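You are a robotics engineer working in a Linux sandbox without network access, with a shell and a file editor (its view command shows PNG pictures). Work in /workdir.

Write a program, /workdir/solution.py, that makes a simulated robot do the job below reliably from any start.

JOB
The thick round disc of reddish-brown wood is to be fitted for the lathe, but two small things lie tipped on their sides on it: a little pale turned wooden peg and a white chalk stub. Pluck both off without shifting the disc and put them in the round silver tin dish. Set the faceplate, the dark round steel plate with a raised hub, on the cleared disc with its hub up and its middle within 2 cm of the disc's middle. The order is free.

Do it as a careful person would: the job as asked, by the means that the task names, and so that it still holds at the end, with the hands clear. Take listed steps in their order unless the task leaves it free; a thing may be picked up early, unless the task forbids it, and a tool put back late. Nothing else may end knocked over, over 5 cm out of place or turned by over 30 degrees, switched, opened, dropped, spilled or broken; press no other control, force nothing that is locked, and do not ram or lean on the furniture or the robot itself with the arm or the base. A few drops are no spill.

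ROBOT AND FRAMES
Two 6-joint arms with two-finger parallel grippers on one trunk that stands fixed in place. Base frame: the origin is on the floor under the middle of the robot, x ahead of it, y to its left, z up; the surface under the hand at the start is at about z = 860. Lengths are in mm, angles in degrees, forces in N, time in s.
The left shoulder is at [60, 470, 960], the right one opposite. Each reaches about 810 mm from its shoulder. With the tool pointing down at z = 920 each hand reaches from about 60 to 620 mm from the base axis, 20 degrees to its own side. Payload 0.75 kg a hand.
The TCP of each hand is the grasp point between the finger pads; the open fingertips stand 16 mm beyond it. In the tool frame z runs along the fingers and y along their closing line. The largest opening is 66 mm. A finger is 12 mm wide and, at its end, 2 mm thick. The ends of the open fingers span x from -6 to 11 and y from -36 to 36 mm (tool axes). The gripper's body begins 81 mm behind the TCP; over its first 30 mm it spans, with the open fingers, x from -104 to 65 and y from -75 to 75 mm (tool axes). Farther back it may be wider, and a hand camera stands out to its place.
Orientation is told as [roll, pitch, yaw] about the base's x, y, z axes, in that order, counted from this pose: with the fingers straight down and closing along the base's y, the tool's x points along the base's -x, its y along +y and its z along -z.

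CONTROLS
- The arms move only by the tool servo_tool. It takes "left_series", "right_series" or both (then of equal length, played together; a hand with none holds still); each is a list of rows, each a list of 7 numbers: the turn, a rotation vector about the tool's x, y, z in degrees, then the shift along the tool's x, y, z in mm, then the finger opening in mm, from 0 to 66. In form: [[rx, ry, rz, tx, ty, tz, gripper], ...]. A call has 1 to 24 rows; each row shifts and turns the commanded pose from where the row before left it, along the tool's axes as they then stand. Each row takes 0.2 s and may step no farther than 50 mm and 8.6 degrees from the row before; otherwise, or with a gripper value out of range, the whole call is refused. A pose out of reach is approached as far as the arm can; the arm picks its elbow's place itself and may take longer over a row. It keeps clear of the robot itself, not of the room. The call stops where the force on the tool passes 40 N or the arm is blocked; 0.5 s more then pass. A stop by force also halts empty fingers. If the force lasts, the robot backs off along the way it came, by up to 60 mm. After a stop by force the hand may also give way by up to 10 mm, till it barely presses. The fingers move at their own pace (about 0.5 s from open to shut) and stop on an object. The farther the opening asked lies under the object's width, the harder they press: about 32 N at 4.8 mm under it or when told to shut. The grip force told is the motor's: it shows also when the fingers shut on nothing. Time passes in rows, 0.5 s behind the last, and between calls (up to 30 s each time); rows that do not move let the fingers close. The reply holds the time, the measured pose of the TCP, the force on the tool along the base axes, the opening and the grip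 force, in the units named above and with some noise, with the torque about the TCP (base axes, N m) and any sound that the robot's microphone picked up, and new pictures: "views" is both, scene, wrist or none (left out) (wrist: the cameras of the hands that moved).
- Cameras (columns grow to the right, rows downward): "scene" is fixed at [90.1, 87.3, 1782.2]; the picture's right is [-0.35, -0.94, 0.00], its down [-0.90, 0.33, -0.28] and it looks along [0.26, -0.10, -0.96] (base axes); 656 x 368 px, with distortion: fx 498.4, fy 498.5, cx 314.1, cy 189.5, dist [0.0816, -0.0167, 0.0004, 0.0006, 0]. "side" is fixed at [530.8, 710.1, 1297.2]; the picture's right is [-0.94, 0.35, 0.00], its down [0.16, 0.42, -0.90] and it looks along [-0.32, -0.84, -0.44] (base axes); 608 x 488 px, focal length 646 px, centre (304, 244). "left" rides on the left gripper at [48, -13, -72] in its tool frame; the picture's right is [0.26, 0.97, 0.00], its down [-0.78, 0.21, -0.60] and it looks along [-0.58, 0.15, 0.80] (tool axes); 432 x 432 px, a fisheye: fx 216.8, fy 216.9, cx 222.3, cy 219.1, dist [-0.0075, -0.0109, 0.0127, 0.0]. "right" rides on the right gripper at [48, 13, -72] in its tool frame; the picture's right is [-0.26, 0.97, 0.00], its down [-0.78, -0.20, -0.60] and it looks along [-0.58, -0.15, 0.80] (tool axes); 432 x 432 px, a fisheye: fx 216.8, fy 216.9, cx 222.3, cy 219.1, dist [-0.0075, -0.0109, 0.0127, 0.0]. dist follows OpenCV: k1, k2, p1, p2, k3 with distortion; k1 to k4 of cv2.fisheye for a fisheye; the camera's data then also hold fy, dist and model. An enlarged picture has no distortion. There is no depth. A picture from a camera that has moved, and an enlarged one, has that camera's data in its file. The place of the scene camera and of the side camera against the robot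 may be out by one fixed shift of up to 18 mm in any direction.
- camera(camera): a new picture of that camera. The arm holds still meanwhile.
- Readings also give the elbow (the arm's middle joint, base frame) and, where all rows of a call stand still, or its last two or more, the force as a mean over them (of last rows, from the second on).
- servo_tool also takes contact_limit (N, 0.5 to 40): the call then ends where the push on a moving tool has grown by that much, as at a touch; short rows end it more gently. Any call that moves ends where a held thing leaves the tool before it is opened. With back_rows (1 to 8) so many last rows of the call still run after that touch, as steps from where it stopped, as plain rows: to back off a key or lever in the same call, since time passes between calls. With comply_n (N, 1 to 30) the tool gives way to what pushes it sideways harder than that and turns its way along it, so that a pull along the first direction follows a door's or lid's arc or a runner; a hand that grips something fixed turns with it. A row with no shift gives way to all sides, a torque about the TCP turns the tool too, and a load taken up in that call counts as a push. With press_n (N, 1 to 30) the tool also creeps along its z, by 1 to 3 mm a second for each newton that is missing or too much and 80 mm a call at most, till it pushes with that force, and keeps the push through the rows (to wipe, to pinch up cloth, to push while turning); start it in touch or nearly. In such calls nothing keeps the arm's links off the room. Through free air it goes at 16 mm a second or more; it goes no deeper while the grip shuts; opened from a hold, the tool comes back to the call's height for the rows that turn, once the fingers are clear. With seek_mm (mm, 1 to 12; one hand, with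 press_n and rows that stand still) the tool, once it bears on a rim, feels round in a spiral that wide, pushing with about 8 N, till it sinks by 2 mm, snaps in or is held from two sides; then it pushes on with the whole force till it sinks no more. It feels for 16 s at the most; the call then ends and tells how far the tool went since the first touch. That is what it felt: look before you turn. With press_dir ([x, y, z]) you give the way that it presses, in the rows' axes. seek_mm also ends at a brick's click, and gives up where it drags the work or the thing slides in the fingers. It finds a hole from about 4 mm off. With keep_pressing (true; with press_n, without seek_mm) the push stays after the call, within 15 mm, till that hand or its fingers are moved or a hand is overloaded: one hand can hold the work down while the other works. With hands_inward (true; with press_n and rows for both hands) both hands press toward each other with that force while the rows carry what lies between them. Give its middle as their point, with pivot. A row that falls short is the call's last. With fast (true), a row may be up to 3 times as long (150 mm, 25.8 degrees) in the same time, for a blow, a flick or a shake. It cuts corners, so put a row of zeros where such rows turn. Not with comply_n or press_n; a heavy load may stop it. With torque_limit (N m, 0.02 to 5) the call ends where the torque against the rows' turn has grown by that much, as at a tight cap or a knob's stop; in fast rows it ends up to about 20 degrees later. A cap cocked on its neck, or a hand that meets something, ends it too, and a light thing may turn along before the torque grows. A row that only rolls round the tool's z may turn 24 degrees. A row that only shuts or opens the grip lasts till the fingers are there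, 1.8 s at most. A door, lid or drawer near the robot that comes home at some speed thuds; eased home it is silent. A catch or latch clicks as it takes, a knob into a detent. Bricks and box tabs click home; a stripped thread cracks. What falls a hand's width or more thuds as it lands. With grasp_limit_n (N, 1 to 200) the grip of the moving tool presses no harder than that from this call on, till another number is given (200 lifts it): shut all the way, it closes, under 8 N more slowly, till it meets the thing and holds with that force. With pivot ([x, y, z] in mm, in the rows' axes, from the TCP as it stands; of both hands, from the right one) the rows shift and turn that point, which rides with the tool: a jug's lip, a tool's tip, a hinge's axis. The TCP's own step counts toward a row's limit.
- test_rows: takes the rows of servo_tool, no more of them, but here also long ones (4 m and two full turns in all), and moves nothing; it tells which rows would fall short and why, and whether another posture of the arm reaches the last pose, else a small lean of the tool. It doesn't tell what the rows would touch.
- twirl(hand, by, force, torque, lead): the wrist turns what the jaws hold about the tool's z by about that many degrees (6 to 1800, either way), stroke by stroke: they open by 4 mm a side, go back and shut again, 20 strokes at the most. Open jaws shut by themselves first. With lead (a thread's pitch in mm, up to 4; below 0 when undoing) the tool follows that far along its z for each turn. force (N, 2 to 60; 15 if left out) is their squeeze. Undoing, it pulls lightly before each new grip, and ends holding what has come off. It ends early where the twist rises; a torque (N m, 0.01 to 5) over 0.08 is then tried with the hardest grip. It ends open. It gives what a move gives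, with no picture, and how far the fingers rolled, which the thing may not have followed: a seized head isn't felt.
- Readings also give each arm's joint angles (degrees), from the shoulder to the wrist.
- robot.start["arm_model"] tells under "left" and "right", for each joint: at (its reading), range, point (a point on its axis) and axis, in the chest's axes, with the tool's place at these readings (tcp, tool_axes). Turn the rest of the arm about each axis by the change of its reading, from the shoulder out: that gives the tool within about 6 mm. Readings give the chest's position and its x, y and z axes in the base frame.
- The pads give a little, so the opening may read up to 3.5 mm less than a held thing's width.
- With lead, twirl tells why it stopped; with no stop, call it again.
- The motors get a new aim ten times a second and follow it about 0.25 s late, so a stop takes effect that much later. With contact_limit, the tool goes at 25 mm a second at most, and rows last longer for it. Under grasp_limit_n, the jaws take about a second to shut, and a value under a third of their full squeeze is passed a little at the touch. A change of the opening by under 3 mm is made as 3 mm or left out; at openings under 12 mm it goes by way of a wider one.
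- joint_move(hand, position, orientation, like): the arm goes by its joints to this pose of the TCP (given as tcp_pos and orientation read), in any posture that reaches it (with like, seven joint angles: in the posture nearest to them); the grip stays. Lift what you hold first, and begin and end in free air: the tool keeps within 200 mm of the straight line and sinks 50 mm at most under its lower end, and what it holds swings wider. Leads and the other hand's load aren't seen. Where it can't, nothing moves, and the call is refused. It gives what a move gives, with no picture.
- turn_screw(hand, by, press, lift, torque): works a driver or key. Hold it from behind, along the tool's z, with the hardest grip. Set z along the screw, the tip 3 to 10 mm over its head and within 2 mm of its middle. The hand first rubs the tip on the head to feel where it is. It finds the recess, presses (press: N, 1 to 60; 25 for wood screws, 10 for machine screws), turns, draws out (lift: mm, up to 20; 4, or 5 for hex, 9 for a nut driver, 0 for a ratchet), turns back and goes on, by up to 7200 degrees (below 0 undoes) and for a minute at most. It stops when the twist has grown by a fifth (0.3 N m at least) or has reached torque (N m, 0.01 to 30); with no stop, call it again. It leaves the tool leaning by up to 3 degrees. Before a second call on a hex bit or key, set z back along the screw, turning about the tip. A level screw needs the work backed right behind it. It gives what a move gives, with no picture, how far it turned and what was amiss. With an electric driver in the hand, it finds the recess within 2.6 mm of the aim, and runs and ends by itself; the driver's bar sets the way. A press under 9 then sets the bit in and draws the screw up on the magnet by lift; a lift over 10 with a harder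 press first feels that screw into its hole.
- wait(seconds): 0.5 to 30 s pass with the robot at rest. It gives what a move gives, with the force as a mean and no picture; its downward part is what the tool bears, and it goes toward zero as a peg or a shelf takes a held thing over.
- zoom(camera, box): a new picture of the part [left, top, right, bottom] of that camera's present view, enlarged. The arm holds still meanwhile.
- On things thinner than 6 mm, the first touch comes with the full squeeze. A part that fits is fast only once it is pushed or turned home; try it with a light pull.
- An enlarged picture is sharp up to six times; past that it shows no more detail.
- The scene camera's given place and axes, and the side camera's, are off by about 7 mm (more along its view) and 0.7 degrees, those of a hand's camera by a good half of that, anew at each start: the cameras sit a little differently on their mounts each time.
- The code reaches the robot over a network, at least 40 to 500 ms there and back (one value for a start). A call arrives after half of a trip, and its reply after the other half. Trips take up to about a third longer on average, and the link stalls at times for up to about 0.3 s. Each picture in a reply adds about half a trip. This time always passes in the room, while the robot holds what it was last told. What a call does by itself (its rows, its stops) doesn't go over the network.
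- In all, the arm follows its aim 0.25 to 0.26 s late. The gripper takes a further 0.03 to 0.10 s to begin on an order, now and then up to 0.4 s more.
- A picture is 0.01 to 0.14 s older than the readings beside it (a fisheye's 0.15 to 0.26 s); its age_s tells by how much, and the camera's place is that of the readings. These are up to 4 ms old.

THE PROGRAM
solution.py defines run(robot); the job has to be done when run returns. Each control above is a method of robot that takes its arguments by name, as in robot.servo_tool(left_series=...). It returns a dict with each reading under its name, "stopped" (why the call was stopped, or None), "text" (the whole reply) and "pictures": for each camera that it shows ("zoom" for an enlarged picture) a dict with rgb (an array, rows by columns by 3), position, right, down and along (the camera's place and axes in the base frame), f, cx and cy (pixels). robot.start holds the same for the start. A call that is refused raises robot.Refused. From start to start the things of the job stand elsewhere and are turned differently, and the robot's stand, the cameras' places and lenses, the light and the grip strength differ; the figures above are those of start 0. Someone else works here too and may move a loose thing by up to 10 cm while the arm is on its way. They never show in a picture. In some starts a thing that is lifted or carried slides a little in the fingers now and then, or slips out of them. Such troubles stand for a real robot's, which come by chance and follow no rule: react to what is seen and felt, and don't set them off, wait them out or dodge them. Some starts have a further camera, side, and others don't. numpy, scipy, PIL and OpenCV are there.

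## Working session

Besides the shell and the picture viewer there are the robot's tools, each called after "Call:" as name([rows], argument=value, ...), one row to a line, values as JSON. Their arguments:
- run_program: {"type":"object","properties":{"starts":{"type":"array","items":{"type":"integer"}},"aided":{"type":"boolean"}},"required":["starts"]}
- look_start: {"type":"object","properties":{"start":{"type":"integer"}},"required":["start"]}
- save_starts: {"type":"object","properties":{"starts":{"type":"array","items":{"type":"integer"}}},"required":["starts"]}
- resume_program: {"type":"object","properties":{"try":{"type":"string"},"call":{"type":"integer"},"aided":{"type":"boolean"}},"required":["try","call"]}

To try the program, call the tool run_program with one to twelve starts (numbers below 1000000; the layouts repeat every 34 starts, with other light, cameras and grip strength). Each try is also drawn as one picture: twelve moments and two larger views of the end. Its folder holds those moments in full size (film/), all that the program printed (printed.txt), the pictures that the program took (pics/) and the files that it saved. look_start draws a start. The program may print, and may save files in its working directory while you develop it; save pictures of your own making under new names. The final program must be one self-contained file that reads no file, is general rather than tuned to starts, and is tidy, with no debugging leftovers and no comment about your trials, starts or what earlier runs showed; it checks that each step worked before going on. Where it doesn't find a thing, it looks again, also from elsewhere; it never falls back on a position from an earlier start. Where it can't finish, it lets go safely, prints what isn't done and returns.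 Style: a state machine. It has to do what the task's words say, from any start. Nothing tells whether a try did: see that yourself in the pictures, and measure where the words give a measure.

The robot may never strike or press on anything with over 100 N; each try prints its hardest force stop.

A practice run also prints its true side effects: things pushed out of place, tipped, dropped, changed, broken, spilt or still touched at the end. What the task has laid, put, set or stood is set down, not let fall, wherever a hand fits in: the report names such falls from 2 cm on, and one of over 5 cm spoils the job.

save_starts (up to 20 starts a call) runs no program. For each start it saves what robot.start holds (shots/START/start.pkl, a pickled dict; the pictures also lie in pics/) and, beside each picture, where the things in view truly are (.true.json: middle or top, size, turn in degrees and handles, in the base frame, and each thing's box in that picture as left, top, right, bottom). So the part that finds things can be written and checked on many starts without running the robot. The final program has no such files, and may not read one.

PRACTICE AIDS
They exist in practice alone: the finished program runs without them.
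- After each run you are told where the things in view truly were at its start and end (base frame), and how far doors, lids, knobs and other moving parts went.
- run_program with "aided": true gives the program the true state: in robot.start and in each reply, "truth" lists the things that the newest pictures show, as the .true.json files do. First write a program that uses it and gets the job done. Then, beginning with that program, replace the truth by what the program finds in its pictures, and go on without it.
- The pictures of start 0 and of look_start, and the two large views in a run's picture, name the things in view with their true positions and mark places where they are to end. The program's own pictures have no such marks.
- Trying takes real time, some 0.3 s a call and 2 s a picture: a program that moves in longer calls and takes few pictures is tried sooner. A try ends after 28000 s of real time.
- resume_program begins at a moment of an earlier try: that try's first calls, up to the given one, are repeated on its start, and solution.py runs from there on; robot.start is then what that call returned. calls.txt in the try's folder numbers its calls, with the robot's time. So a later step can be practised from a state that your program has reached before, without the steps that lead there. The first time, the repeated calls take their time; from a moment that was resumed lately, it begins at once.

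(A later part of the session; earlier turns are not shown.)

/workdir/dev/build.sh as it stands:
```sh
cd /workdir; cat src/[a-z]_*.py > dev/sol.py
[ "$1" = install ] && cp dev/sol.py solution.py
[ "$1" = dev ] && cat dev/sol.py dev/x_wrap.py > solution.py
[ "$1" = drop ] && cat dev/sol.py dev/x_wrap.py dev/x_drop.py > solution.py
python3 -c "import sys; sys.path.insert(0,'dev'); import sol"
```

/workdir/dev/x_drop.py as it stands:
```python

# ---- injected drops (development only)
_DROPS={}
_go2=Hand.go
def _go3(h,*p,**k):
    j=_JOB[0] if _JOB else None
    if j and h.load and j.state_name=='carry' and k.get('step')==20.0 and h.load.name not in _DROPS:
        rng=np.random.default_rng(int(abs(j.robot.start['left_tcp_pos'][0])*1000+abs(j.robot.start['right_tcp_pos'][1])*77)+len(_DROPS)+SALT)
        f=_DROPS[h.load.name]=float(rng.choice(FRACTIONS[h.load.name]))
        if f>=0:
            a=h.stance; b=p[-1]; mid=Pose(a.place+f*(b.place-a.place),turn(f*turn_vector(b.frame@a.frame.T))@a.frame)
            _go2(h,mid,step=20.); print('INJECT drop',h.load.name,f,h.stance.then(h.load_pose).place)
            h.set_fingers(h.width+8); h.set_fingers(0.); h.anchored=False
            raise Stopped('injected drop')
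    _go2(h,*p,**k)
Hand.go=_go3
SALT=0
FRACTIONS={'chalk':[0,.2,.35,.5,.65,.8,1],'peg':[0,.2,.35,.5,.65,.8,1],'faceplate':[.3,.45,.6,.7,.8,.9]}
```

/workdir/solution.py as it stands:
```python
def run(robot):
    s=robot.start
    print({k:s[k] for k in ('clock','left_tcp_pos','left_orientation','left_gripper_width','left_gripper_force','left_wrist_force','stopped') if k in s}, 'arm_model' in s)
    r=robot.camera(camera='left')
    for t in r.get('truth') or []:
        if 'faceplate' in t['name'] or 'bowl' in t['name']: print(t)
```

```bash
cd /workdir && sh dev/build.sh install && wc -l solution.py && cat solution.py | head -600
```

```text
1405 solution.py
"""Clear the bowl blank (peg and chalk into the tin dish) and set the faceplate on it.

The scene camera tells roughly where things are. The hand cameras then measure each
thing against the fingers, since the arms' own readings are several degrees off.
Lengths are in mm and angles in degrees unless a name says otherwise.
"""
from collections import namedtuple
from contextlib import suppress
from itertools import product

import cv2
import numpy as np
from scipy.ndimage import map_coordinates
from scipy.optimize import least_squares
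from scipy.spatial.transform import Rotation

UP = np.array([0.0, 0.0, 1.0])
TOOL_DOWN = np.diag([-1.0, 1.0, -1.0])
BENCH_Z = 860.0


# ---------------------------------------------------------------- geometry

def turn(vector):
    """Rotation matrix of a rotation vector."""
    return Rotation.from_rotvec(vector, degrees=True).as_matrix()


def turn_vector(matrix):
    return Rotation.from_matrix(matrix).as_rotvec(degrees=True)


def unit(vector):
    return vector / np.linalg.norm(vector, axis=-1, keepdims=True)


def heading(azimuth):
    """Level unit vector(s) at an azimuth."""
    a = np.radians(azimuth)
    return np.stack([np.cos(a), np.sin(a), np.zeros_like(a)], -1)


def azimuth_of(vector):
    return float(np.degrees(np.arctan2(vector[1], vector[0])))


def wrap(angle, period=360.0):
    return (angle + period / 2) % period - period / 2


def gap(a, b):
    """Level distance between two points."""
    return float(np.hypot(a[0] - b[0], a[1] - b[1]))


def softened(residuals):
    """Residuals whose squares grow only logarithmically, so that outliers weigh little."""
    return np.sign(residuals) * np.sqrt(np.log1p(residuals ** 2))


def tool_frame(azimuth, lean, side_lean=0.0):
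    """Fingers down and leaning toward an azimuth, closing across it, the camera on the near side."""
    return turn(azimuth * UP) @ turn([side_lean, 0, 0]) @ turn([0, -lean, 0]) @ TOOL_DOWN


def facing(frame):
    """The azimuth of a tool frame."""
    return azimuth_of(np.cross(frame[:, 1], UP))


class Pose:
    """A place, and a frame whose columns are the axes."""

    def __init__(self, place, frame=np.eye(3)):
        self.place, self.frame = np.array(place, float), frame

    @property
    def azimuth(self):
        return azimuth_of(self.frame[:, 0])

    def carry(self, points):
        """Points given in this pose's own frame, as they lie outside it."""
        return self.place + points @ self.frame.T

    def shifted(self, shift):
        return Pose(self.place + shift, self.frame)

    def turned(self, vector):
        """Turned about its own axes."""
        return Pose(self.place, self.frame @ turn(vector))

    def then(self, other):
        return Pose(self.carry(other.place), self.frame @ other.frame)

    def inverse(self):
        return Pose(-self.place @ self.frame, self.frame.T)


# ---------------------------------------------------------------- pictures

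class View:
    """A picture with its camera's lens and place."""

    def __init__(self, picture):
        self.rgb = np.asarray(picture["rgb"], np.float32)
        self.smooth = cv2.GaussianBlur(self.rgb, (0, 0), 0.6)
        self.position = np.array(picture["position"], float)
        axes = np.array([picture["right"], picture["down"], picture["along"]], float).T
        self.axes = Rotation.from_matrix(axes).as_matrix()
        self.focal = np.array([picture["f"], picture.get("fy", picture["f"])], float)
        self.centre = np.array([picture["cx"], picture["cy"]], float)
        self.model = picture.get("model")
        self.dist = np.array(picture.get("dist", [0.0] * 5), float)
        self.usable = np.zeros(self.rgb.shape[:2], np.uint8)
        self.usable[2:-2, 2:-2] = 1
        if self.model == "fisheye":
            rows, columns = np.indices(self.usable.shape)
            reach = np.hypot(columns - self.centre[0], rows - self.centre[1])
            self.usable[reach > 1.07 * self.focal[0]] = 0

    def project(self, points):
        local = (points - self.position) @ self.axes
        k = self.dist
        if self.model == "fisheye":
            r = np.hypot(local[..., 0], local[..., 1]) + 1e-9
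            t = np.minimum(np.arctan2(r, local[..., 2]), 1.5)
            bent = t * (1 + k[0] * t ** 2 + k[1] * t ** 4 + k[2] * t ** 6 + k[3] * t ** 8)
            flat = local[..., :2] * (bent / r)[..., None]
        else:
            flat = np.clip(local[..., :2] / np.maximum(local[..., 2:], 1e-3), -1.4, 1.4)
            x, y = flat[..., 0], flat[..., 1]
            r2 = x * x + y * y
            gain = 1 + k[0] * r2 + k[1] * r2 ** 2 + k[4] * r2 ** 3
            flat = np.stack([x * gain + 2 * k[2] * x * y + k[3] * (r2 + 2 * x * x),
                             y * gain + 2 * k[3] * x * y + k[2] * (r2 + 2 * y * y)], -1)
        return flat * self.focal + self.centre

    def cast(self, points, z):
        """Where the lines of sight through some points meet a level plane."""
        sight = points - self.position
        return self.position + sight * (z - self.position[2]) / sight[..., 2:]

    def colours(self, pixels):
        """Colours at pixel places of any shape, and whether each may be used."""
        at = [pixels[..., 1], pixels[..., 0]]
        values = np.stack([map_coordinates(self.smooth[..., c], at, order=1) for c in range(3)], -1)
        return values, map_coordinates(self.usable, at, order=0) > 0

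    def from_above(self, middle, half, step):
        """The level plane through a point as seen from above: its points, colours and usable part."""
        xs, ys = (np.arange(-h, h + step / 2, step) for h in np.broadcast_to(half, 2))
        points = middle + np.stack(np.meshgrid(xs, ys, [0.0], indexing="ij"), -1)[:, :, 0]
        pixels = self.project(points).astype(np.float32)
        image = cv2.remap(self.rgb, pixels, None, cv2.INTER_LINEAR)
        return points, image, cv2.remap(self.usable, pixels, None, cv2.INTER_NEAREST) > 0

    def swing(self, rotation, pivot):
        """Turns the camera about a point."""
        self.position = pivot + rotation @ (self.position - pivot)
        self.axes = rotation @ self.axes

    def hide(self, points, margin=3):
        """Marks the outline of a convex body as not to be used."""
        hull = cv2.convexHull(np.round(self.project(points)).astype(np.int32))
        cv2.fillConvexPoly(self.usable, hull, 0)
        cv2.polylines(self.usable, [hull], True, 0, 2 * margin)


def redness(rgb):
    return np.log((rgb[..., 0] + 8) / (rgb[..., 1] + 8))


def yellowness(rgb):
    return np.log((rgb[..., 1] + 8) / (rgb[..., 2] + 8))


def lightness(rgb):
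    return np.log(rgb.mean(-1) + 20)


def tones(rgb):
    """Three channels in which edges are measured, little swayed by exposure."""
    return np.stack([lightness(rgb), 1.3 * redness(rgb), 0.7 * yellowness(rgb)], -1)


def normals_of(view, points, tangents):
    """Pixels of points on an outline, and the outline's normals there."""
    pixels = view.project(points)
    along = unit(view.project(points + 0.1 * tangents) - pixels + 1e-9)
    return pixels, np.stack([along[..., 1], -along[..., 0]], -1)


# ---------------------------------------------------------------- the fingers in the picture

TIP_Z, TIP_BACK, TIP_FRONT = 16.3, -1.5, 8.9
PAD_MIDDLE = (TIP_BACK + TIP_FRONT) / 2


def finger_corners(opening, side, length):
    """A finger's tip corners and its edges' points some way up, in the tool frame."""
    back = np.array([TIP_BACK, side * opening / 2, TIP_Z])
    front = np.array([TIP_FRONT, side * opening / 2, TIP_Z])
    back_up = back + length * np.array([-0.344, side * 0.09, -1.0])
    front_up = front + length * np.array([0.225, side * 0.36, -1.0])
    return back_up, back, front, front_up


def finger_body(opening, side, length):
    """Corners of a wedge that holds a finger's end, in the tool frame."""
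    back_up, back, front, front_up = finger_corners(opening, side, length)
    swapped = [[back_up[0], front_up[1], back_up[2]], [front_up[0], back_up[1], front_up[2]]]
    return np.vstack([back_up, back, front, front_up, swapped])


def finger_root(opening, side):
    """Corners of a box that holds the slide on which a finger sits, in the tool frame."""
    return np.array(list(product((-50, 27), side * (opening / 2 + np.array([7, 75])), (-52, -80))))


def measure_mount(view, tool, opening):
    """How far the camera sits from its given place, told by the edges of the open fingers."""
    points, tangents = [], []
    for side in (-1, 1):
        back_up, back, front, _ = finger_corners(opening, side, 50)
        front_up = finger_corners(opening, side, 35)[3]
        for start, end, shares in ((back_up, back, np.linspace(0.06, 0.94, 20)),
                                   (back, front, np.linspace(0.25, 0.75, 5)),
                                   (front, front_up, np.linspace(0.06, 0.94, 18))):
            points.append(start + shares[:, None] * (end - start))
            tangents.append(np.tile(side * unit(end - start), (len(shares), 1)))
    points = tool.carry(np.vstack(points))
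    normals = normals_of(view, points, np.vstack(tangents) @ tool.frame.T)[1]
    red, blue = view.rgb[..., 0], view.rgb[..., 2]
    not_finger = cv2.GaussianBlur(red + 10 + np.maximum(red - blue, 0), (0, 0), 0.7)

    def sample(pixels):
        return map_coordinates(not_finger, [pixels[..., 1], pixels[..., 0]], order=1) + 1e-3

    def pixels_at(shift):
        return view.project(points - (shift @ tool.frame.T)[..., None, :])

    grid = np.stack(np.meshgrid(*[np.arange(-9.0, 9.1)] * 3), -1).reshape(-1, 3)
    pixels = pixels_at(grid)
    contrast = np.log(sample(pixels + 2 * normals) / sample(pixels - 2 * normals))
    shift = grid[np.clip(contrast, -0.3, 0.5).mean(1).argmax()]
    for width in (4, 3):
        steps = np.arange(-width, width + 0.1, 0.25)
        pixels = pixels_at(shift)
        profile = sample(pixels[:, None] + steps[:, None] * normals[:, None])
        edges = pixels + steps[(profile[:, 6:] - profile[:, :-6]).argmax(1) + 3, None] * normals

        def misses(s):
            return ((pixels_at(s) - edges) * normals).sum(1)

        shift = least_squares(lambda s: np.r_[softened(misses(s) / 0.6), s / 4], shift).x
    return shift


# ---------------------------------------------------------------- the things

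class Round:
    """A round thing: rings (radius, height over its foot). The first ring holds its origin.

    solid(radius, height) tells where it blocks the sight of its own rings. slack is how far an edge
    in a picture may lie from the model, edge_weights how much each of the three tones counts for an
    edge, and inner_weight how much the further rings count. Its posts are the upright cylinders that
    hold it: (x, radius, top, hollow radius).
    """

    azimuths = [0.0]

    def __init__(self, name, rings, solid, slack, is_own_colour, edge_weights, inner_weight, hollow=0.0):
        self.name, self.solid, self.slack, self.is_own_colour = name, solid, slack, is_own_colour
        self.edge_weights, self.inner_weight = np.array(edge_weights), inner_weight
        self.radius, self.height = rings[0]
        self.posts = [(0.0, r + 1, h - self.height, hollow * (r > hollow)) for r, h in rings]
        around = heading(np.arange(0, 360, 5.0))
        self.points = np.vstack([r * around + (h - self.height) * UP for r, h in rings])
        self.tangents = np.tile(np.cross(UP, around), (len(rings), 1))
        self.main = np.arange(len(self.points)) < len(around)

    def turn_spreads(self, tilt):
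        return tilt, tilt, 0.01

    def outline(self, eye):
        """Points and tangents of the edges seen from an eye in its frame; which are the main ones."""
        sight = self.points + np.arange(2.0, 60.0, 1.5)[:, None, None] * unit(eye - self.points)
        seen = ~self.solid(np.hypot(sight[..., 0], sight[..., 1]), sight[..., 2] + self.height).any(0)
        return self.points[seen], self.tangents[seen], self.main[seen]


class Stub:
    """A small thing that lies along its x: convex pieces, each a list of (x, half width).

    Its cross-section is a circle where squareness is 2, and nears a square as that grows.
    The rest is as for a round thing.
    """

    azimuths = np.arange(0.0, 360.0, 10.0)
    inner_weight = 0.0

    def __init__(self, name, pieces, squareness, slack, is_own_colour, edge_weights):
        self.name, self.slack, self.is_own_colour = name, slack, is_own_colour
        self.edge_weights = np.array(edge_weights)
        self.radius = max(abs(x) for piece in pieces for x, _ in piece)
        self.height = float(np.mean([max(r for _, r in piece) for piece in pieces[:2]]))
        around = np.roll(heading(np.arange(0, 360, 10.0)), 1, axis=1)
        around /= np.linalg.norm(around, ord=squareness, axis=1, keepdims=True)
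        self.pieces = [np.vstack([r * around + [x, 0, 0] for x, r in piece]) for piece in pieces]
        self.points = np.vstack(self.pieces)
        self.posts = [(x, r, r, 0.0) for piece in pieces for x, r in piece]

    def turn_spreads(self, tilt):
        return 0.01, tilt, 30.0

    def outline(self, eye):
        """Points and tangents of its silhouette from an eye in its frame; all are main ones."""
        across = np.linalg.svd(eye[None])[2][1:]

        def flat(points):
            return ((points @ across.T) / (1 - points @ eye / (eye @ eye))[:, None]).astype(np.float32)

        hulls = [piece[cv2.convexHull(flat(piece), returnPoints=False)[:, 0]] for piece in self.pieces]
        points, tangents = [], []
        for hull in hulls:
            loop = np.vstack([hull, hull[:1]])
            run = np.r_[0, np.cumsum(np.linalg.norm(np.diff(flat(loop), axis=0), axis=1))]
            at = np.arange(0.5, run[-1] - 0.5, 2.0)
            before, here, after = (np.stack([np.interp(at + d, run, c) for c in loop.T], -1)
                                   for d in (-0.5, 0.0, 0.5))
            others = [flat(other) for other in hulls if other is not hull]
            free = [all(cv2.pointPolygonTest(other, tuple(p.tolist()), True) < -0.2 for other in others)
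                    for p in flat(here)]
            points.append(here[free])
            tangents.append(unit(after - before)[free])
        points = np.vstack(points)
        return points, np.vstack(tangents), np.ones(len(points), bool)


def is_wood(rgb):
    return (redness(rgb) < 0.75) & (yellowness(rgb) > 0.18)


def is_pale_wood(rgb):
    return (redness(rgb) < 0.42) & (yellowness(rgb) > 0.15) & (yellowness(rgb) > redness(rgb))


def is_tin(rgb):
    return redness(rgb) < 0.27


def is_steel(rgb):
    return redness(rgb) < 0.36


def is_white(rgb):
    glaring = rgb[..., 1] > 245
    return (redness(rgb) < 0.22) & (yellowness(rgb) < np.where(glaring, 0.1, 0.2)) & (rgb.mean(-1) > 60)


DISH_FLOOR = 3.0
DISC = Round("disc", rings=[(75.0, 50.0), (74.0, 0.0)],
             solid=lambda r, h: (r < 77) & (h < 49.9),
             slack=0.6, is_own_colour=is_wood, edge_weights=(1.0, 1.0, 1.0), inner_weight=0.5)
DISH = Round("dish", rings=[(44.5, 36.0), (33.0, DISH_FLOOR)], hollow=36.0,
             solid=lambda r, h: (h > 30) & (h < 35.9) & (r > 41.5),
             slack=0.8, is_own_colour=is_tin, edge_weights=(0.3, 1.5, 1.0), inner_weight=0.3)
PLATE = Round("faceplate", rings=[(40.0, 7.5), (19.0, 28.0), (12.5, 28.0)],
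              solid=lambda r, h: (r < 22) & (h < 27.9),
              slack=1.0, is_own_colour=is_steel, edge_weights=(1.0, 1.0, 1.0), inner_weight=1.0)
PEG = Stub("peg", pieces=[[(40.5, 6.5), (38.5, 9.5), (34, 11.8), (27, 12.5), (18, 11.8), (6, 9.9)],
                          [(6, 9.9), (-10, 11.3), (-22, 12.5), (-30.5, 11.8)],
                          [(-30.5, 5.8), (-40.5, 5.8)]],
           squareness=2, slack=0.9, is_own_colour=is_pale_wood, edge_weights=(0.5, 1.5, 1.0))
CHALK = Stub("chalk", pieces=[[(16.0, 10.3), (-16.0, 8.0)]],
             squareness=8, slack=1.4, is_own_colour=is_white, edge_weights=(0.5, 1.2, 1.2))


class Sighting(Pose):
    """A thing's pose as fitted to a picture.

    support is the share of its edges in view that agree, and seen the share of its whole outline.
    """

    def __init__(self, place, frame, support, seen):
        super().__init__(place, frame)
        self.support, self.seen = support, seen


# ---------------------------------------------------------------- finding things in a picture

def edge_maps(image, usable, directions):
    """For each direction, how clearly an edge lies across it."""
    channels = cv2.GaussianBlur(tones(image), (0, 0), 0.8)
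    dx = cv2.Sobel(channels, cv2.CV_32F, 0, 1) / 8
    dy = cv2.Sobel(channels, cv2.CV_32F, 1, 0) / 8
    xx, xy, yy = (dx * dx).sum(-1), (dx * dy).sum(-1), (dy * dy).sum(-1)
    maps = []
    for c, s, _ in heading(np.arange(directions) * 180 / directions).tolist():
        across = np.sqrt(np.abs(c * c * xx + 2 * c * s * xy + s * s * yy))
        along = np.sqrt(np.abs(s * s * xx - 2 * c * s * xy + c * c * yy))
        edge = cv2.GaussianBlur(np.clip((across - 1.5 * along) / 0.07, 0, 1), (0, 0), 0.7)
        maps.append(np.where(usable, edge, np.float32(0.3)))
    return maps


def candidates(view, thing, middle, half, scales, count):
    """The likeliest poses of a thing in a level window, from its outline and its colour."""
    step, directions = 2.0, 24
    border = int(1.2 * thing.radius / step) + 8
    points, image, usable = view.from_above(middle, np.add(half, border * step), step)
    usable = cv2.erode(usable.astype(np.uint8), np.ones((5, 5), np.uint8)) > 0
    edges = edge_maps(image, usable, directions)
    own = np.where(usable, thing.is_own_colour(image), 0.6).astype(np.float32)
    rows, columns = (n - 2 * border for n in own.shape)
    inner = np.s_[border:border + rows, border:border + columns]
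    trials = [(turn(azimuth * UP), scale) for azimuth in thing.azimuths for scale in scales]
    scores = np.zeros((len(trials), rows, columns), np.float32)
    for score, (frame, scale) in zip(scores, trials):
        outline, tangents, main = thing.outline((view.position - middle) @ frame)
        here, ahead = (view.cast(middle + p[main] @ frame.T, middle[2]) - middle
                       for p in (outline, outline + 0.1 * tangents))
        normals = np.arctan2((ahead - here)[:, 0], (here - ahead)[:, 1]) * directions / np.pi
        cells = np.clip(np.round(here[:, :2] * scale / step), -border, border).astype(np.int32) + border
        for normal, (i, j) in zip(np.round(normals).astype(int) % directions, cells):
            score += edges[normal][i:i + rows, j:j + columns]
        body = np.zeros((2 * border + 1,) * 2, np.float32)
        cv2.fillConvexPoly(body, cv2.convexHull(cells[:, ::-1].copy()), 1.0)
        body = cv2.erode(body, np.ones((3, 3), np.uint8))
        score *= cv2.filter2D(own, -1, body / body.sum())[inner] / len(cells) * (1 - abs(scale - 1))
    found = []
    for _ in range(count):
        k, i, j = np.unravel_index(scores.argmax(), scores.shape)
        if scores[k, i, j] < 0.15:
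            break
        frame, scale = trials[k]
        found.append(Pose(view.position + (points[inner][i, j] - view.position) / scale, frame))
        alike = [abs(other - scale) < 0.07 for _, other in trials]
        scores[alike, max(i - 8, 0):i + 9, max(j - 8, 0):j + 9] = 0
    return found


def fit(view, thing, rough, height, height_spread, tilt_spread):
    """Draws a thing's outline onto the picture's edges, from a rough pose on.

    The spreads tell how far it may be from the given height and from the rough pose's tilt.
    """
    state = np.r_[rough.place, 0.0, 0.0, 0.0]
    spread = np.r_[100, 100, height_spread, thing.turn_spreads(tilt_spread)]
    expected = np.r_[rough.place[:2], height, 0.0, 0.0, 0.0]

    def frame_at(x):
        return rough.frame @ turn(x[3:])

    for width, all_edges in ((5.0, False), (3.0, False), (3.0, True), (2.0, True), (1.5, True)):
        frame = frame_at(state)
        outline, tangents, main = thing.outline((view.position - state[:3]) @ frame)
        pixels, normals = normals_of(view, state[:3] + outline @ frame.T, tangents @ frame.T)
        pixels_per_mm = view.focal[0] / np.linalg.norm(state[:3] - view.position)
        reach = max(width * pixels_per_mm, 2.0) + 1.0
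        steps = np.arange(-reach, reach + 0.1, 0.25)
        rgb, usable = view.colours(pixels[:, None] + steps[:, None] * normals[:, None])
        profile = tones(rgb)
        change = profile[:, 8:] - profile[:, :-8]
        strength = np.linalg.norm(change * thing.edge_weights, axis=-1)
        best = (strength * (1 - 0.3 * (steps[4:-4] / reach) ** 2)).argmax(1)
        edges = pixels + steps[best + 4, None] * normals
        in_view = usable.all(1)
        sharp = (np.linalg.norm(change, axis=-1).max(1) > 0.08) & (best > 0) & (best < len(steps) - 9)
        used = in_view & sharp & (main | all_edges)
        caution = 1.0 if all_edges else np.array([1, 1, 2.5, 2.5, 2.5, 1])
        if used.sum() < 15:
            return None

        def misses(x):
            return ((view.project(x[:3] + outline @ frame_at(x).T) - edges) * normals).sum(1)

        def cost(x):
            surprise = (x - expected) / spread * caution
            return np.r_[0.7 * softened(misses(x)[used] / (0.3 * reach)), surprise]

        state = least_squares(cost, state, max_nfev=25).x
    agrees = used & (np.abs(misses(state)) < max(0.8, thing.slack * pixels_per_mm))
    inside, usable = view.colours(view.project(state[:3] + 0.7 * outline[main] @ frame_at(state).T))
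    purity = (thing.is_own_colour(inside) | ~usable).mean()
    weights = np.where(main, 1.0, thing.inner_weight) * in_view
    support = weights @ agrees / weights.sum() * min(1.0, 0.4 + purity)
    return Sighting(state[:3], frame_at(state), support, agrees[main].mean())


def best_of(sightings, least_support, least_seen=0.35):
    """The sighting that is best borne out, if any is good enough."""
    good = [s for s in sightings if s and s.support >= least_support and s.seen >= least_seen]
    return max(good, key=lambda s: s.support + 0.2 * s.seen, default=None)


def stands_out(view, thing, sighting):
    """Whether most of a stub's outline has its own colour inside and the bench's darker red outside."""
    eye = (view.position - sighting.place) @ sighting.frame
    outline, tangents, _ = thing.outline(eye)
    normals = unit(np.cross(tangents, eye))
    normals *= np.sign((normals * outline).sum(1))[:, None]
    inside = view.colours(view.project(sighting.carry(outline - 4 * normals)))[0]
    outside, usable = view.colours(view.project(sighting.carry(outline + 4 * normals)))
    bench = usable & (redness(outside) > 0.1) & (lightness(outside) < lightness(inside) - 0.1)
    return (bench & thing.is_own_colour(inside)).mean() > 0.55


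def both_ways(poses):
    return poses + [pose.turned(180 * UP) for pose in poses]


# ---------------------------------------------------------------- arms

JOINTS = [0, 1, 3, 4, 5, 6]
WIDE_OPEN = 66.0


class Trouble(Exception):
    """A step did not work."""


class Stopped(Trouble):
    """A move ended early."""


class Kinematics:
    """One arm's geometry, from the model that the robot tells."""

    def __init__(self, start, hand):
        model = start["arm_model"][hand]
        chest = np.array(start["chest position"])
        self.zero = np.array(model["at"])[JOINTS]
        self.points = np.array(model["point"])[JOINTS] + chest
        self.axes = unit(np.array(model["axis"])[JOINTS])
        self.limits = np.array(model["range"])[JOINTS]
        self.tool_place = np.array(model["tcp"]) + chest
        self.tool_axes = Rotation.from_matrix(np.array(model["tool_axes"]).T).as_matrix()
        self.shoulder, elbow, wrist = self.points[[1, 2, 4]]
        self.arm_length = np.linalg.norm(elbow - self.shoulder) + np.linalg.norm(wrist - elbow)
        self.hand_length = np.linalg.norm(self.tool_place - wrist)

    def spare_reach(self, pose):
        """How much farther the arm could stretch at this pose."""
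        wrist = pose.place - self.hand_length * pose.frame[:, 2]
        return self.arm_length - np.linalg.norm(wrist - self.shoulder)

    def forward(self, angles):
        """The tool's pose, and how it changes with each joint."""
        turns = turn(self.axes * (angles - self.zero)[:, None])
        rotation, shift = np.eye(3), np.zeros(3)
        axes, points = [], []
        for axis, point, joint_turn in zip(self.axes, self.points, turns):
            axes.append(rotation @ axis)
            points.append(rotation @ point + shift)
            shift = shift + rotation @ (point - joint_turn @ point)
            rotation = rotation @ joint_turn
        place = rotation @ self.tool_place + shift
        rates = np.hstack([np.radians(np.cross(axes, place - points)), 3 * np.array(axes)]).T
        return Pose(place, rotation @ self.tool_axes), rates

    def inverse(self, pose, near):
        """Joint angles for a pose, or None where it lies out of reach."""
        angles = np.array(near, float)
        for _ in range(40):
            now, rates = self.forward(angles)
            miss = np.r_[pose.place - now.place, 3 * turn_vector(pose.frame @ now.frame.T)]
            if np.linalg.norm(miss) < 0.02:
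                inside = (angles > self.limits[:, 0]) & (angles < self.limits[:, 1])
                return angles if inside.all() else None
            change = np.linalg.solve(rates.T @ rates + 0.01 * np.eye(6), rates.T @ miss)
            angles += change * min(1.0, 15 / np.abs(change).max())
        return None


def poses_between(start, end, step, degrees):
    """Evenly spaced poses after one pose, up to another."""
    shift, rotation = end.place - start.place, turn_vector(end.frame @ start.frame.T)
    count = int(np.ceil(max(np.linalg.norm(shift) / step, np.linalg.norm(rotation) / degrees, 1)))
    return [Pose(start.place + share * shift, turn(share * rotation) @ start.frame)
            for share in np.arange(1, count + 1) / count]


class Arm:
    """Moves one arm along straight lines, leading each joint by what its friction holds it back."""

    SAG = np.array([0.0, 1.1, 0.25, 0.0, 0.1, 0.0])
    FRICTION = np.array([0.15, 1.1, 0.45, 0.18, 0.25, 0.12])

    def __init__(self, robot, name):
        self.robot, self.name = robot, name
        self.reading = robot.start
        self.kinematics = Kinematics(robot.start, name)
        self.aim, self.anchored = self.pose, False
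        self.sag = self.SAG.copy()
        self.way = np.zeros(6)
        self.lag = np.zeros(6)
        self.opening = WIDE_OPEN

    def read(self, what):
```

```bash
cd /workdir && ls
```

```text
dev
pics
runs
shots
solution.py
src
start0
```

```bash
cd /workdir && sed -n 600,1000p solution.py
```

```text
    def read(self, what):
        return np.array(self.reading[f"{self.name}_{what}"], float)

    @property
    def pose(self):
        axes = Rotation.from_euler("xyz", self.read("orientation"), degrees=True).as_matrix()
        return Pose(self.read("tcp_pos"), axes @ TOOL_DOWN)

    @property
    def angles(self):
        return self.read("joint angles")[JOINTS]

    @property
    def width(self):
        return float(self.read("gripper_width"))

    def take(self, reply):
        """Keeps a move's readings. After a stop the commanded pose is only roughly known."""
        self.reading = reply
        if reply["stopped"]:
            self.aim, self.anchored = self.pose, False
            raise Stopped(reply["stopped"])

    def anchor(self):
        """In free air: commands the present aim outright, since rows only tell steps from it."""
        if not self.anchored:
            orientation = Rotation.from_matrix(self.aim.frame @ TOOL_DOWN).as_euler("xyz", degrees=True)
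            self.take(self.robot.joint_move(hand=self.name, position=self.aim.place.tolist(),
                                            orientation=orientation.tolist(),
                                            like=self.read("joint angles").tolist()))
            self.anchored = True

    def send(self, aims, views="none", **options):
        """Plays commanded poses as rows, and keeps track of the commanded pose."""
        poses = [self.aim]
        for aim in aims:
            poses += poses_between(poses[-1], aim, 48, 8.4)
        for first in range(0, len(poses) - 1, 24):
            batch = poses[first:first + 25]
            rows = [[*turn_vector(a.frame.T @ b.frame), *(b.place - a.place) @ a.frame, self.opening]
                    for a, b in zip(batch, batch[1:])]
            series = {f"{self.name}_series": np.array(rows).tolist()}
            self.take(self.robot.servo_tool(views=views, **series, **options))
            self.aim = batch[-1]

    def move(self, poses, step):
        """Goes through poses, given as the readings are to tell them."""
        path, last = [self.angles], self.pose
        for pose in poses:
            for between in poses_between(last, pose, step, max(step / 4, 2.0)):
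                path.append(self.kinematics.inverse(between, path[-1]))
                if path[-1] is None:
                    raise Stopped("out of reach")
            last = pose
        aims = []
        for before, after in zip(path, path[1:]):
            self.way = np.where(np.abs(after - before) > 0.05, np.sign(after - before), self.way)
            lead = self.FRICTION * self.way - self.sag
            postures = [after] if aims else [before, after]
            aims += [self.kinematics.forward(posture + lead)[0] for posture in postures]
        self.send(aims)
        self.lag = self.angles - path[-1]

    def learn_sag(self):
        """After a move that ended in free air: aims the joints better from now on."""
        if self.anchored:
            self.sag = self.SAG + np.clip(self.sag - self.SAG + 0.7 * self.lag, -2.0, 2.0)

    def set_fingers(self, opening, **options):
        self.opening = float(np.clip(opening, 0.0, WIDE_OPEN))
        self.send([self.aim] * 2, **options)


# ---------------------------------------------------------------- hands

TRAVEL_Z = BENCH_Z + 130


def backed(pose, distance):
    return pose.shifted(-distance * pose.frame[:, 2])


class Hand(Arm):
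    """An arm with its camera. Its poses are levelled: the tilt that pictures reveal is taken out."""

    def __init__(self, robot, name):
        super().__init__(robot, name)
        side = 1.0 if name == "left" else -1.0
        self.mount = np.array([48.0, -13.0 * side, -72.0])
        self.mount_shifts = []
        self.rest = Pose(self.kinematics.shoulder + [220.0, 30.0 * side, 120.0], TOOL_DOWN)
        self.rest_angles = self.kinematics.inverse(self.rest, self.angles)
        self.resting = False
        self.level = np.eye(3)
        self.bench = BENCH_Z
        self.measured_at = {}
        self.load = None
        self.load_pose = None
        if name in robot.start["pictures"]:
            self.present_view()

    @property
    def stance(self):
        return Pose(self.pose.place, self.level @ self.pose.frame)

    @property
    def holds(self):
        return self.load is not None and self.width > 5

    def reaches(self, pose, lift):
        """Whether it gets to a pose and to a place above it, with the wrist in a sound posture."""
        twist = wrap(facing(pose.frame) - azimuth_of(pose.place - self.kinematics.shoulder))
        ends = [pose, pose.shifted(lift * UP)]
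        if abs(twist) > 100 or min(self.kinematics.spare_reach(end) for end in ends) < 18:
            return False
        postures = (self.kinematics.inverse(end, self.rest_angles) for end in ends)
        return all(a is not None and a[4] > 18 and abs(a[3]) < 75 for a in postures)

    def go(self, *poses, step=30.0, free=True):
        """Moves through poses; free says that nothing is expected to be touched at the end."""
        self.resting = False
        self.move([Pose(pose.place, self.level.T @ pose.frame) for pose in poses], step)
        if free and self.way[1] > 0:
            self.learn_sag()

    def rise_to(self, z):
        """Goes straight up, and draws in toward the shoulder where the arm is too short for that."""
        if self.pose.place[2] < z - 3:
            pose = self.stance.shifted((z - self.pose.place[2]) * UP)
            inward = -heading(azimuth_of(pose.place - self.kinematics.shoulder))
            self.go(pose.shifted(max(0.0, 12 - self.kinematics.spare_reach(pose)) * inward), step=12.0)

    def travel(self, pose):
        """Goes over to a pose well above everything, and comes down on it."""
        self.rise_to(TRAVEL_Z)
        self.go(pose.shifted(max(TRAVEL_Z - pose.place[2], 12.0) * UP), pose)

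    def park(self):
        if not self.resting:
            self.rise_to(TRAVEL_Z)
            self.go(self.rest, step=40.0)
            self.anchor()
            self.resting = True

    def withdraw(self, release):
        """Lets go, opening by so much at first, and backs out along the fingers."""
        self.load = None
        if self.opening == 0:
            self.set_fingers(self.width + release)
        if self.pose.place[2] < TRAVEL_Z - 20:
            self.go(backed(self.stance, 45.0), step=8.0)
            self.opening = WIDE_OPEN
            self.go(backed(self.stance, 35.0))
        self.opening = WIDE_OPEN

    def present_view(self):
        """The newest picture, placed by the fingers in it, levelled, and with the fingers masked."""
        view, tool = View(self.reading["pictures"][self.name]), self.pose
        view.position = tool.carry(self.mount)
        if self.width > 45 and len(self.mount_shifts) < 7:
            self.mount_shifts.append(measure_mount(view, tool, self.width))
        view.position = tool.carry(self.mount + np.median(self.mount_shifts or [np.zeros(3)], axis=0))
        for side in (-1, 1):
            view.hide(tool.carry(finger_body(self.width, side, 75)))
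            view.hide(tool.carry(finger_root(self.width, side)))
        view.swing(self.level, tool.place)
        return view

    def look(self):
        self.send([self.aim], views="wrist")
        view = self.present_view()
        if self.holds:
            self.measure_load(view)
        return view

    def level_by(self, view, thing, sighting):
        """Turns the view so that a round thing in it stands level, and tells where that then is."""
        rotation = turn(np.degrees(np.cross(sighting.frame[:, 2], UP)))
        pivot = self.pose.place
        view.swing(rotation, pivot)
        place = pivot + rotation @ (sighting.place - pivot)
        self.level, self.bench = self.measured_at[thing] = rotation @ self.level, place[2] - thing.height
        return Pose(place)

    def recall(self, thing):
        """Takes up the tilt and the bench's height that were last measured at a thing."""
        self.level, self.bench = self.measured_at.get(thing, (self.level, self.bench))

    def measure_load(self, view):
        """Sees how the held thing sits in the fingers, as it may have slid, and masks it."""
        thing, expected = self.load, self.stance.then(self.load_pose)
        rough = {PLATE: [expected], PEG: both_ways([expected]), CHALK: []}[thing]
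        rough += [pose.shifted(-6 * UP) for pose in rough]
        fitted = [fit(view, thing, pose, expected.place[2], 4, 5) for pose in rough]
        sighting = best_of(fitted, 0.75, 0.3)
        if sighting:
            measured = self.stance.inverse().then(sighting)
            if abs(measured.place[1]) < 5:
                self.load_pose = measured
        view.hide(self.stance.then(self.load_pose).carry(1.05 * thing.points))
        return sighting


# ---------------------------------------------------------------- choosing poses

# Per thing: the point gripped, its height over what lies under the fingertips, the widths that a
# good grip reads, the squeeze, and the lean that suits the hand best. For setting it down: the height
# of the last look, how far it is pressed down, and how far the fingers open to let go.
Grip = namedtuple("Grip", "point room widths squeeze lean hover press release")
GRIPS = {CHALK: Grip(np.zeros(3), 10.0, (12.0, 40.0), 20.0, 15.0, 42.0, 0.0, 9.0),
         PEG: Grip(np.array([4.0, 0.0, 0.0]), 12.5, (15.0, 28.0), 25.0, 27.0, 42.0, 0.0, 10.0),
         PLATE: Grip(8.0 * UP, 7.5, (30.0, 45.0), 200.0, 24.0, 16.0, 4.0, 25.0)}
# One way of taking a thing: the tool's frame, how far along the thing, and the opening on the way in.
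Grasp = namedtuple("Grasp", "frame along opening")
TIP_CLEARANCE = 3.5
PEG_SLOPE = 27.0
LATHE_CORNER = (490.0, 280.0)


def outward(hand, place):
    return azimuth_of(place - hand.kinematics.shoulder)


def viewing_pose(hand, place):
    """A pose from which the hand's camera has a place well in view, or None."""
    for lean in (15, 20, 10, 25, 30, 0, 35, 40, 45):
        pose = backed(Pose(place, tool_frame(outward(hand, place), lean)), 135.0)
        if hand.reaches(pose, 25.0):
            return pose
    return None


def grasp_pose(thing, lying, grasp):
    """The tool pose that has the pads at the thing's grip point and the tips just clear."""
    grip, frame = GRIPS[thing], grasp.frame
    tips = np.array([finger_corners(grasp.opening, side, 0)[1:3] for side in (-1, 1)]) @ frame.T
    above = TIP_CLEARANCE - grip.room - tips[..., 2].min()
    depth = -(above + PAD_MIDDLE * frame[2, 0]) / frame[2, 2]
    point = lying.carry(grip.point) + grasp.along * heading(facing(frame))
    return Pose(point - frame @ [PAD_MIDDLE, 0.0, depth], frame)


def grasp_options(hand, thing, lying):
    """Ways of taking a thing, each with a cost."""
    if thing is PLATE:
        azimuths = [(abs(a) / 6, outward(hand, lying.place) / 3 + a) for a in range(-90, 91, 15)]
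        side_leans, alongs, openings = [0], [0], [(0, WIDE_OPEN)]
    else:
        azimuths = [(0, a) for a in (lying.azimuth, lying.azimuth + 180)
                    if abs(wrap(a - outward(hand, lying.place))) < 100]
        side_leans, openings = range(-21, 22, 7), [(0, 50.0), (12, 36.0)]
        alongs = [0, 20, -20] if thing is PEG else [0]
    for (awkwardness, azimuth), lean, side_lean in product(azimuths, range(0, 43, 3), side_leans):
        frame = tool_frame(azimuth, lean, side_lean)
        cost = awkwardness + abs(lean - GRIPS[thing].lean) + 2 * abs(side_lean)
        for along, (narrowness, opening) in product(alongs, openings):
            yield cost + abs(along) + narrowness, Grasp(frame, along, opening)


def crowding(pose, opening, posts, bench):
    """A cost for how near the hand comes to other things on its way in to a pose.

    Posts are upright cylinders (x, y, radius, top, and the radius of their hollow). The lathe
    stands at the far left, so the hand is not to overhang its fingers there.
    """
    fingers = [finger_body(opening + 4, side, up) for side in (-1, 1) for up in range(10, 100, 12)]
    body = list(product((-104, -60, -20, 25, 65), (-75, -37, 0, 37, 75), [-81]))
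    camera = list(product((45, 70), (-35, 0, 35), [-62]))
    shape = np.vstack([*fingers, body, camera])
    points = np.vstack([backed(pose, distance).carry(shape) for distance in (0, 25, 50, 75)])
    clearance = 2.5 * (points[:, 2].min() - bench)
    for x, y, radius, top, hollow in posts:
        distance = np.hypot(points[:, 0] - x, points[:, 1] - y)
        aside = np.maximum(distance - radius, hollow - distance)
        clearance = min(clearance, np.maximum(aside, 2.5 * (points[:, 2] - top)).min())
    farthest = points[points[:, 1] > LATHE_CORNER[1], 0].max(initial=0.0)
    overhang = farthest - max(LATHE_CORNER[0], pose.place[0] + 35)
    return 10 * max(0.0, 6 - clearance) + max(0.0, overhang)


def plate_options(hand, load_pose, disc):
    """Tool poses that have the held faceplate on the middle of the disc, each with a cost."""
    level = load_pose.frame.T
    for off_radial, tilt in product(range(-60, 61, 15), (0, 6, -6, 12, -12)):
        swing = outward(hand, disc.place) + off_radial - facing(level)
        frame = turn(swing * UP) @ level @ turn([0, tilt, 0])
        middle = disc.place + (PLATE.height + PLATE.radius * np.sin(np.radians(abs(tilt)))) * UP
        yield abs(off_radial) + 15 * abs(tilt), Pose(middle - frame @ load_pose.place, frame)


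def dish_options(hand, thing, load_pose, dish, free_side):
    """Tool poses that have a held stub just over the dish's floor, each with a cost.

    The chalk goes to one side. The peg is longer than the floor is wide: it goes beside the
    chalk on a slope, one end on the floor and the other at the rim.
    """
    axis = load_pose.frame[:, 0] * -np.sign(load_pose.frame[0, 0])
    grip_lean = np.degrees(np.arctan2(axis[2], -axis[0]))
    best_lean = grip_lean - PEG_SLOPE if thing is PEG else 0.0
    toward_rim, over_floor = (4.0, 6.0) if thing is PEG else (0.0, 2.5)
    floor = dish.place - (DISH.height - DISH_FLOOR) * UP
    present = facing(hand.stance.frame)
    for azimuth, extra in product(np.arange(-180.0, 180.0, 10.0), (0, 6, 12, 18)):
        across = heading(azimuth + 90)
        aside = 1.0 if free_side is None else across @ free_side
        frame = tool_frame(azimuth, best_lean + extra)
        lowest = (thing.points @ (frame @ load_pose.frame)[2]).min()
        middle = floor + (over_floor - lowest) * UP + 10.5 * np.sign(aside) * across
        cost = abs(wrap(azimuth - present)) / 20 + 100 * (1 - abs(aside)) + 2 * extra
        yield cost, Pose(middle - toward_rim * heading(azimuth) - frame @ load_pose.place, frame)


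# ---------------------------------------------------------------- where things are

GOALS = {CHALK: DISH, PEG: DISH, PLATE: DISC}


def origin_height(thing, base):
    """How high over the bench a thing's origin is when it lies on a base; None is the bench."""
    if base is DISH:
        return DISH_FLOOR + thing.height + (12.0 if thing is PEG else 1.0)
    return thing.height + (base.height if base else 0.0)


class Scene:
    """Where each thing is known to be, and what it lies on."""

    def __init__(self):
        self.known = {}
        self.lies_on = {CHALK: DISC, PEG: DISC, PLATE: None, DISC: None, DISH: None}
        self.seen = set()

    def place_of(self, thing):
        """Where a thing or its base was last seen, or None."""
        pose = self.known.get(thing) or self.known.get(self.lies_on[thing])
        return pose.place if pose else None

    def expect(self, thing, base, pose):
        """Notes where a thing should be that has yet to be seen there."""
        self.known[thing], self.lies_on[thing] = pose, base
        self.seen.discard(thing)

    def note(self, thing, base, sighting):
        """Notes where a thing was seen lying."""
        frame = sighting.frame if thing is PEG and base is DISH else turn(sighting.azimuth * UP)
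        self.known[thing], self.lies_on[thing] = Pose(sighting.place, frame), base
        self.seen.add(thing)

    def relocate(self, thing, pose):
        """Notes where a round thing was seen on the bench; what lies on it goes along."""
        for other, base in self.lies_on.items():
            if base is thing and other in self.known:
                self.known[other] = self.known[other].shifted(pose.place - self.known[thing].place)
        self.note(thing, None, pose)

    def offset(self, thing):
        """How far a thing lies from the origin of its base."""
        return self.known[thing].place - self.known[self.lies_on[thing]].place

    def was_seen_on(self, thing, base):
        return thing in self.seen and self.lies_on[thing] is base

    def is_placed(self, thing):
        """Whether a thing was seen where the job wants it."""
        if not self.was_seen_on(thing, GOALS[thing]):
            return False
        x, y, z = self.offset(thing)
        return np.hypot(x, y) < 12 if thing is PLATE else np.hypot(x, y) < 32 and z < 2

    def free_side(self, thing):
        """The level direction in which the dish has room for a stub, or None if it is empty."""
        other = PEG if thing is CHALK else CHALK
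        if self.was_seen_on(other, DISH):
            across = heading(self.known[other].azimuth + 90) if other is PEG else self.offset(other)
            return -heading(azimuth_of(across)) * (1.0 if across @ self.offset(other) > 0 else -1.0)
        return None

    def posts(self, hand, thing):
        """Upright cylinders that hold all the other things, for judging how near a hand comes."""
        posts = []
        for other, pose in self.known.items():
            if other is not thing:
                z = hand.bench + origin_height(other, self.lies_on[other])
                for along, radius, top, hollow in other.posts:
                    x, y, rise = along * pose.frame[:, 0]
                    posts.append((pose.place[0] + x, pose.place[1] + y, radius, z + rise + top, hollow))
        return posts

    def highest_top(self, thing):
        """How high over the bench the other things stand."""
        return max(origin_height(other, base) + other.points[:, 2].max()
                   for other, base in self.lies_on.items() if other is not thing)

    def is_mistaken(self, thing, place):
        """Dish and faceplate look alike: whether the other of the two is known to be there."""
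        rival = self.known.get({DISH: PLATE, PLATE: DISH}.get(thing))
        return rival is not None and gap(rival.place, place) < 45

    def sight_from_afar(self, robot, camera, view, thing):
        """Looks for a round thing in a fixed camera's picture, and makes sure by enlarging it."""
        z = BENCH_Z + thing.height
```

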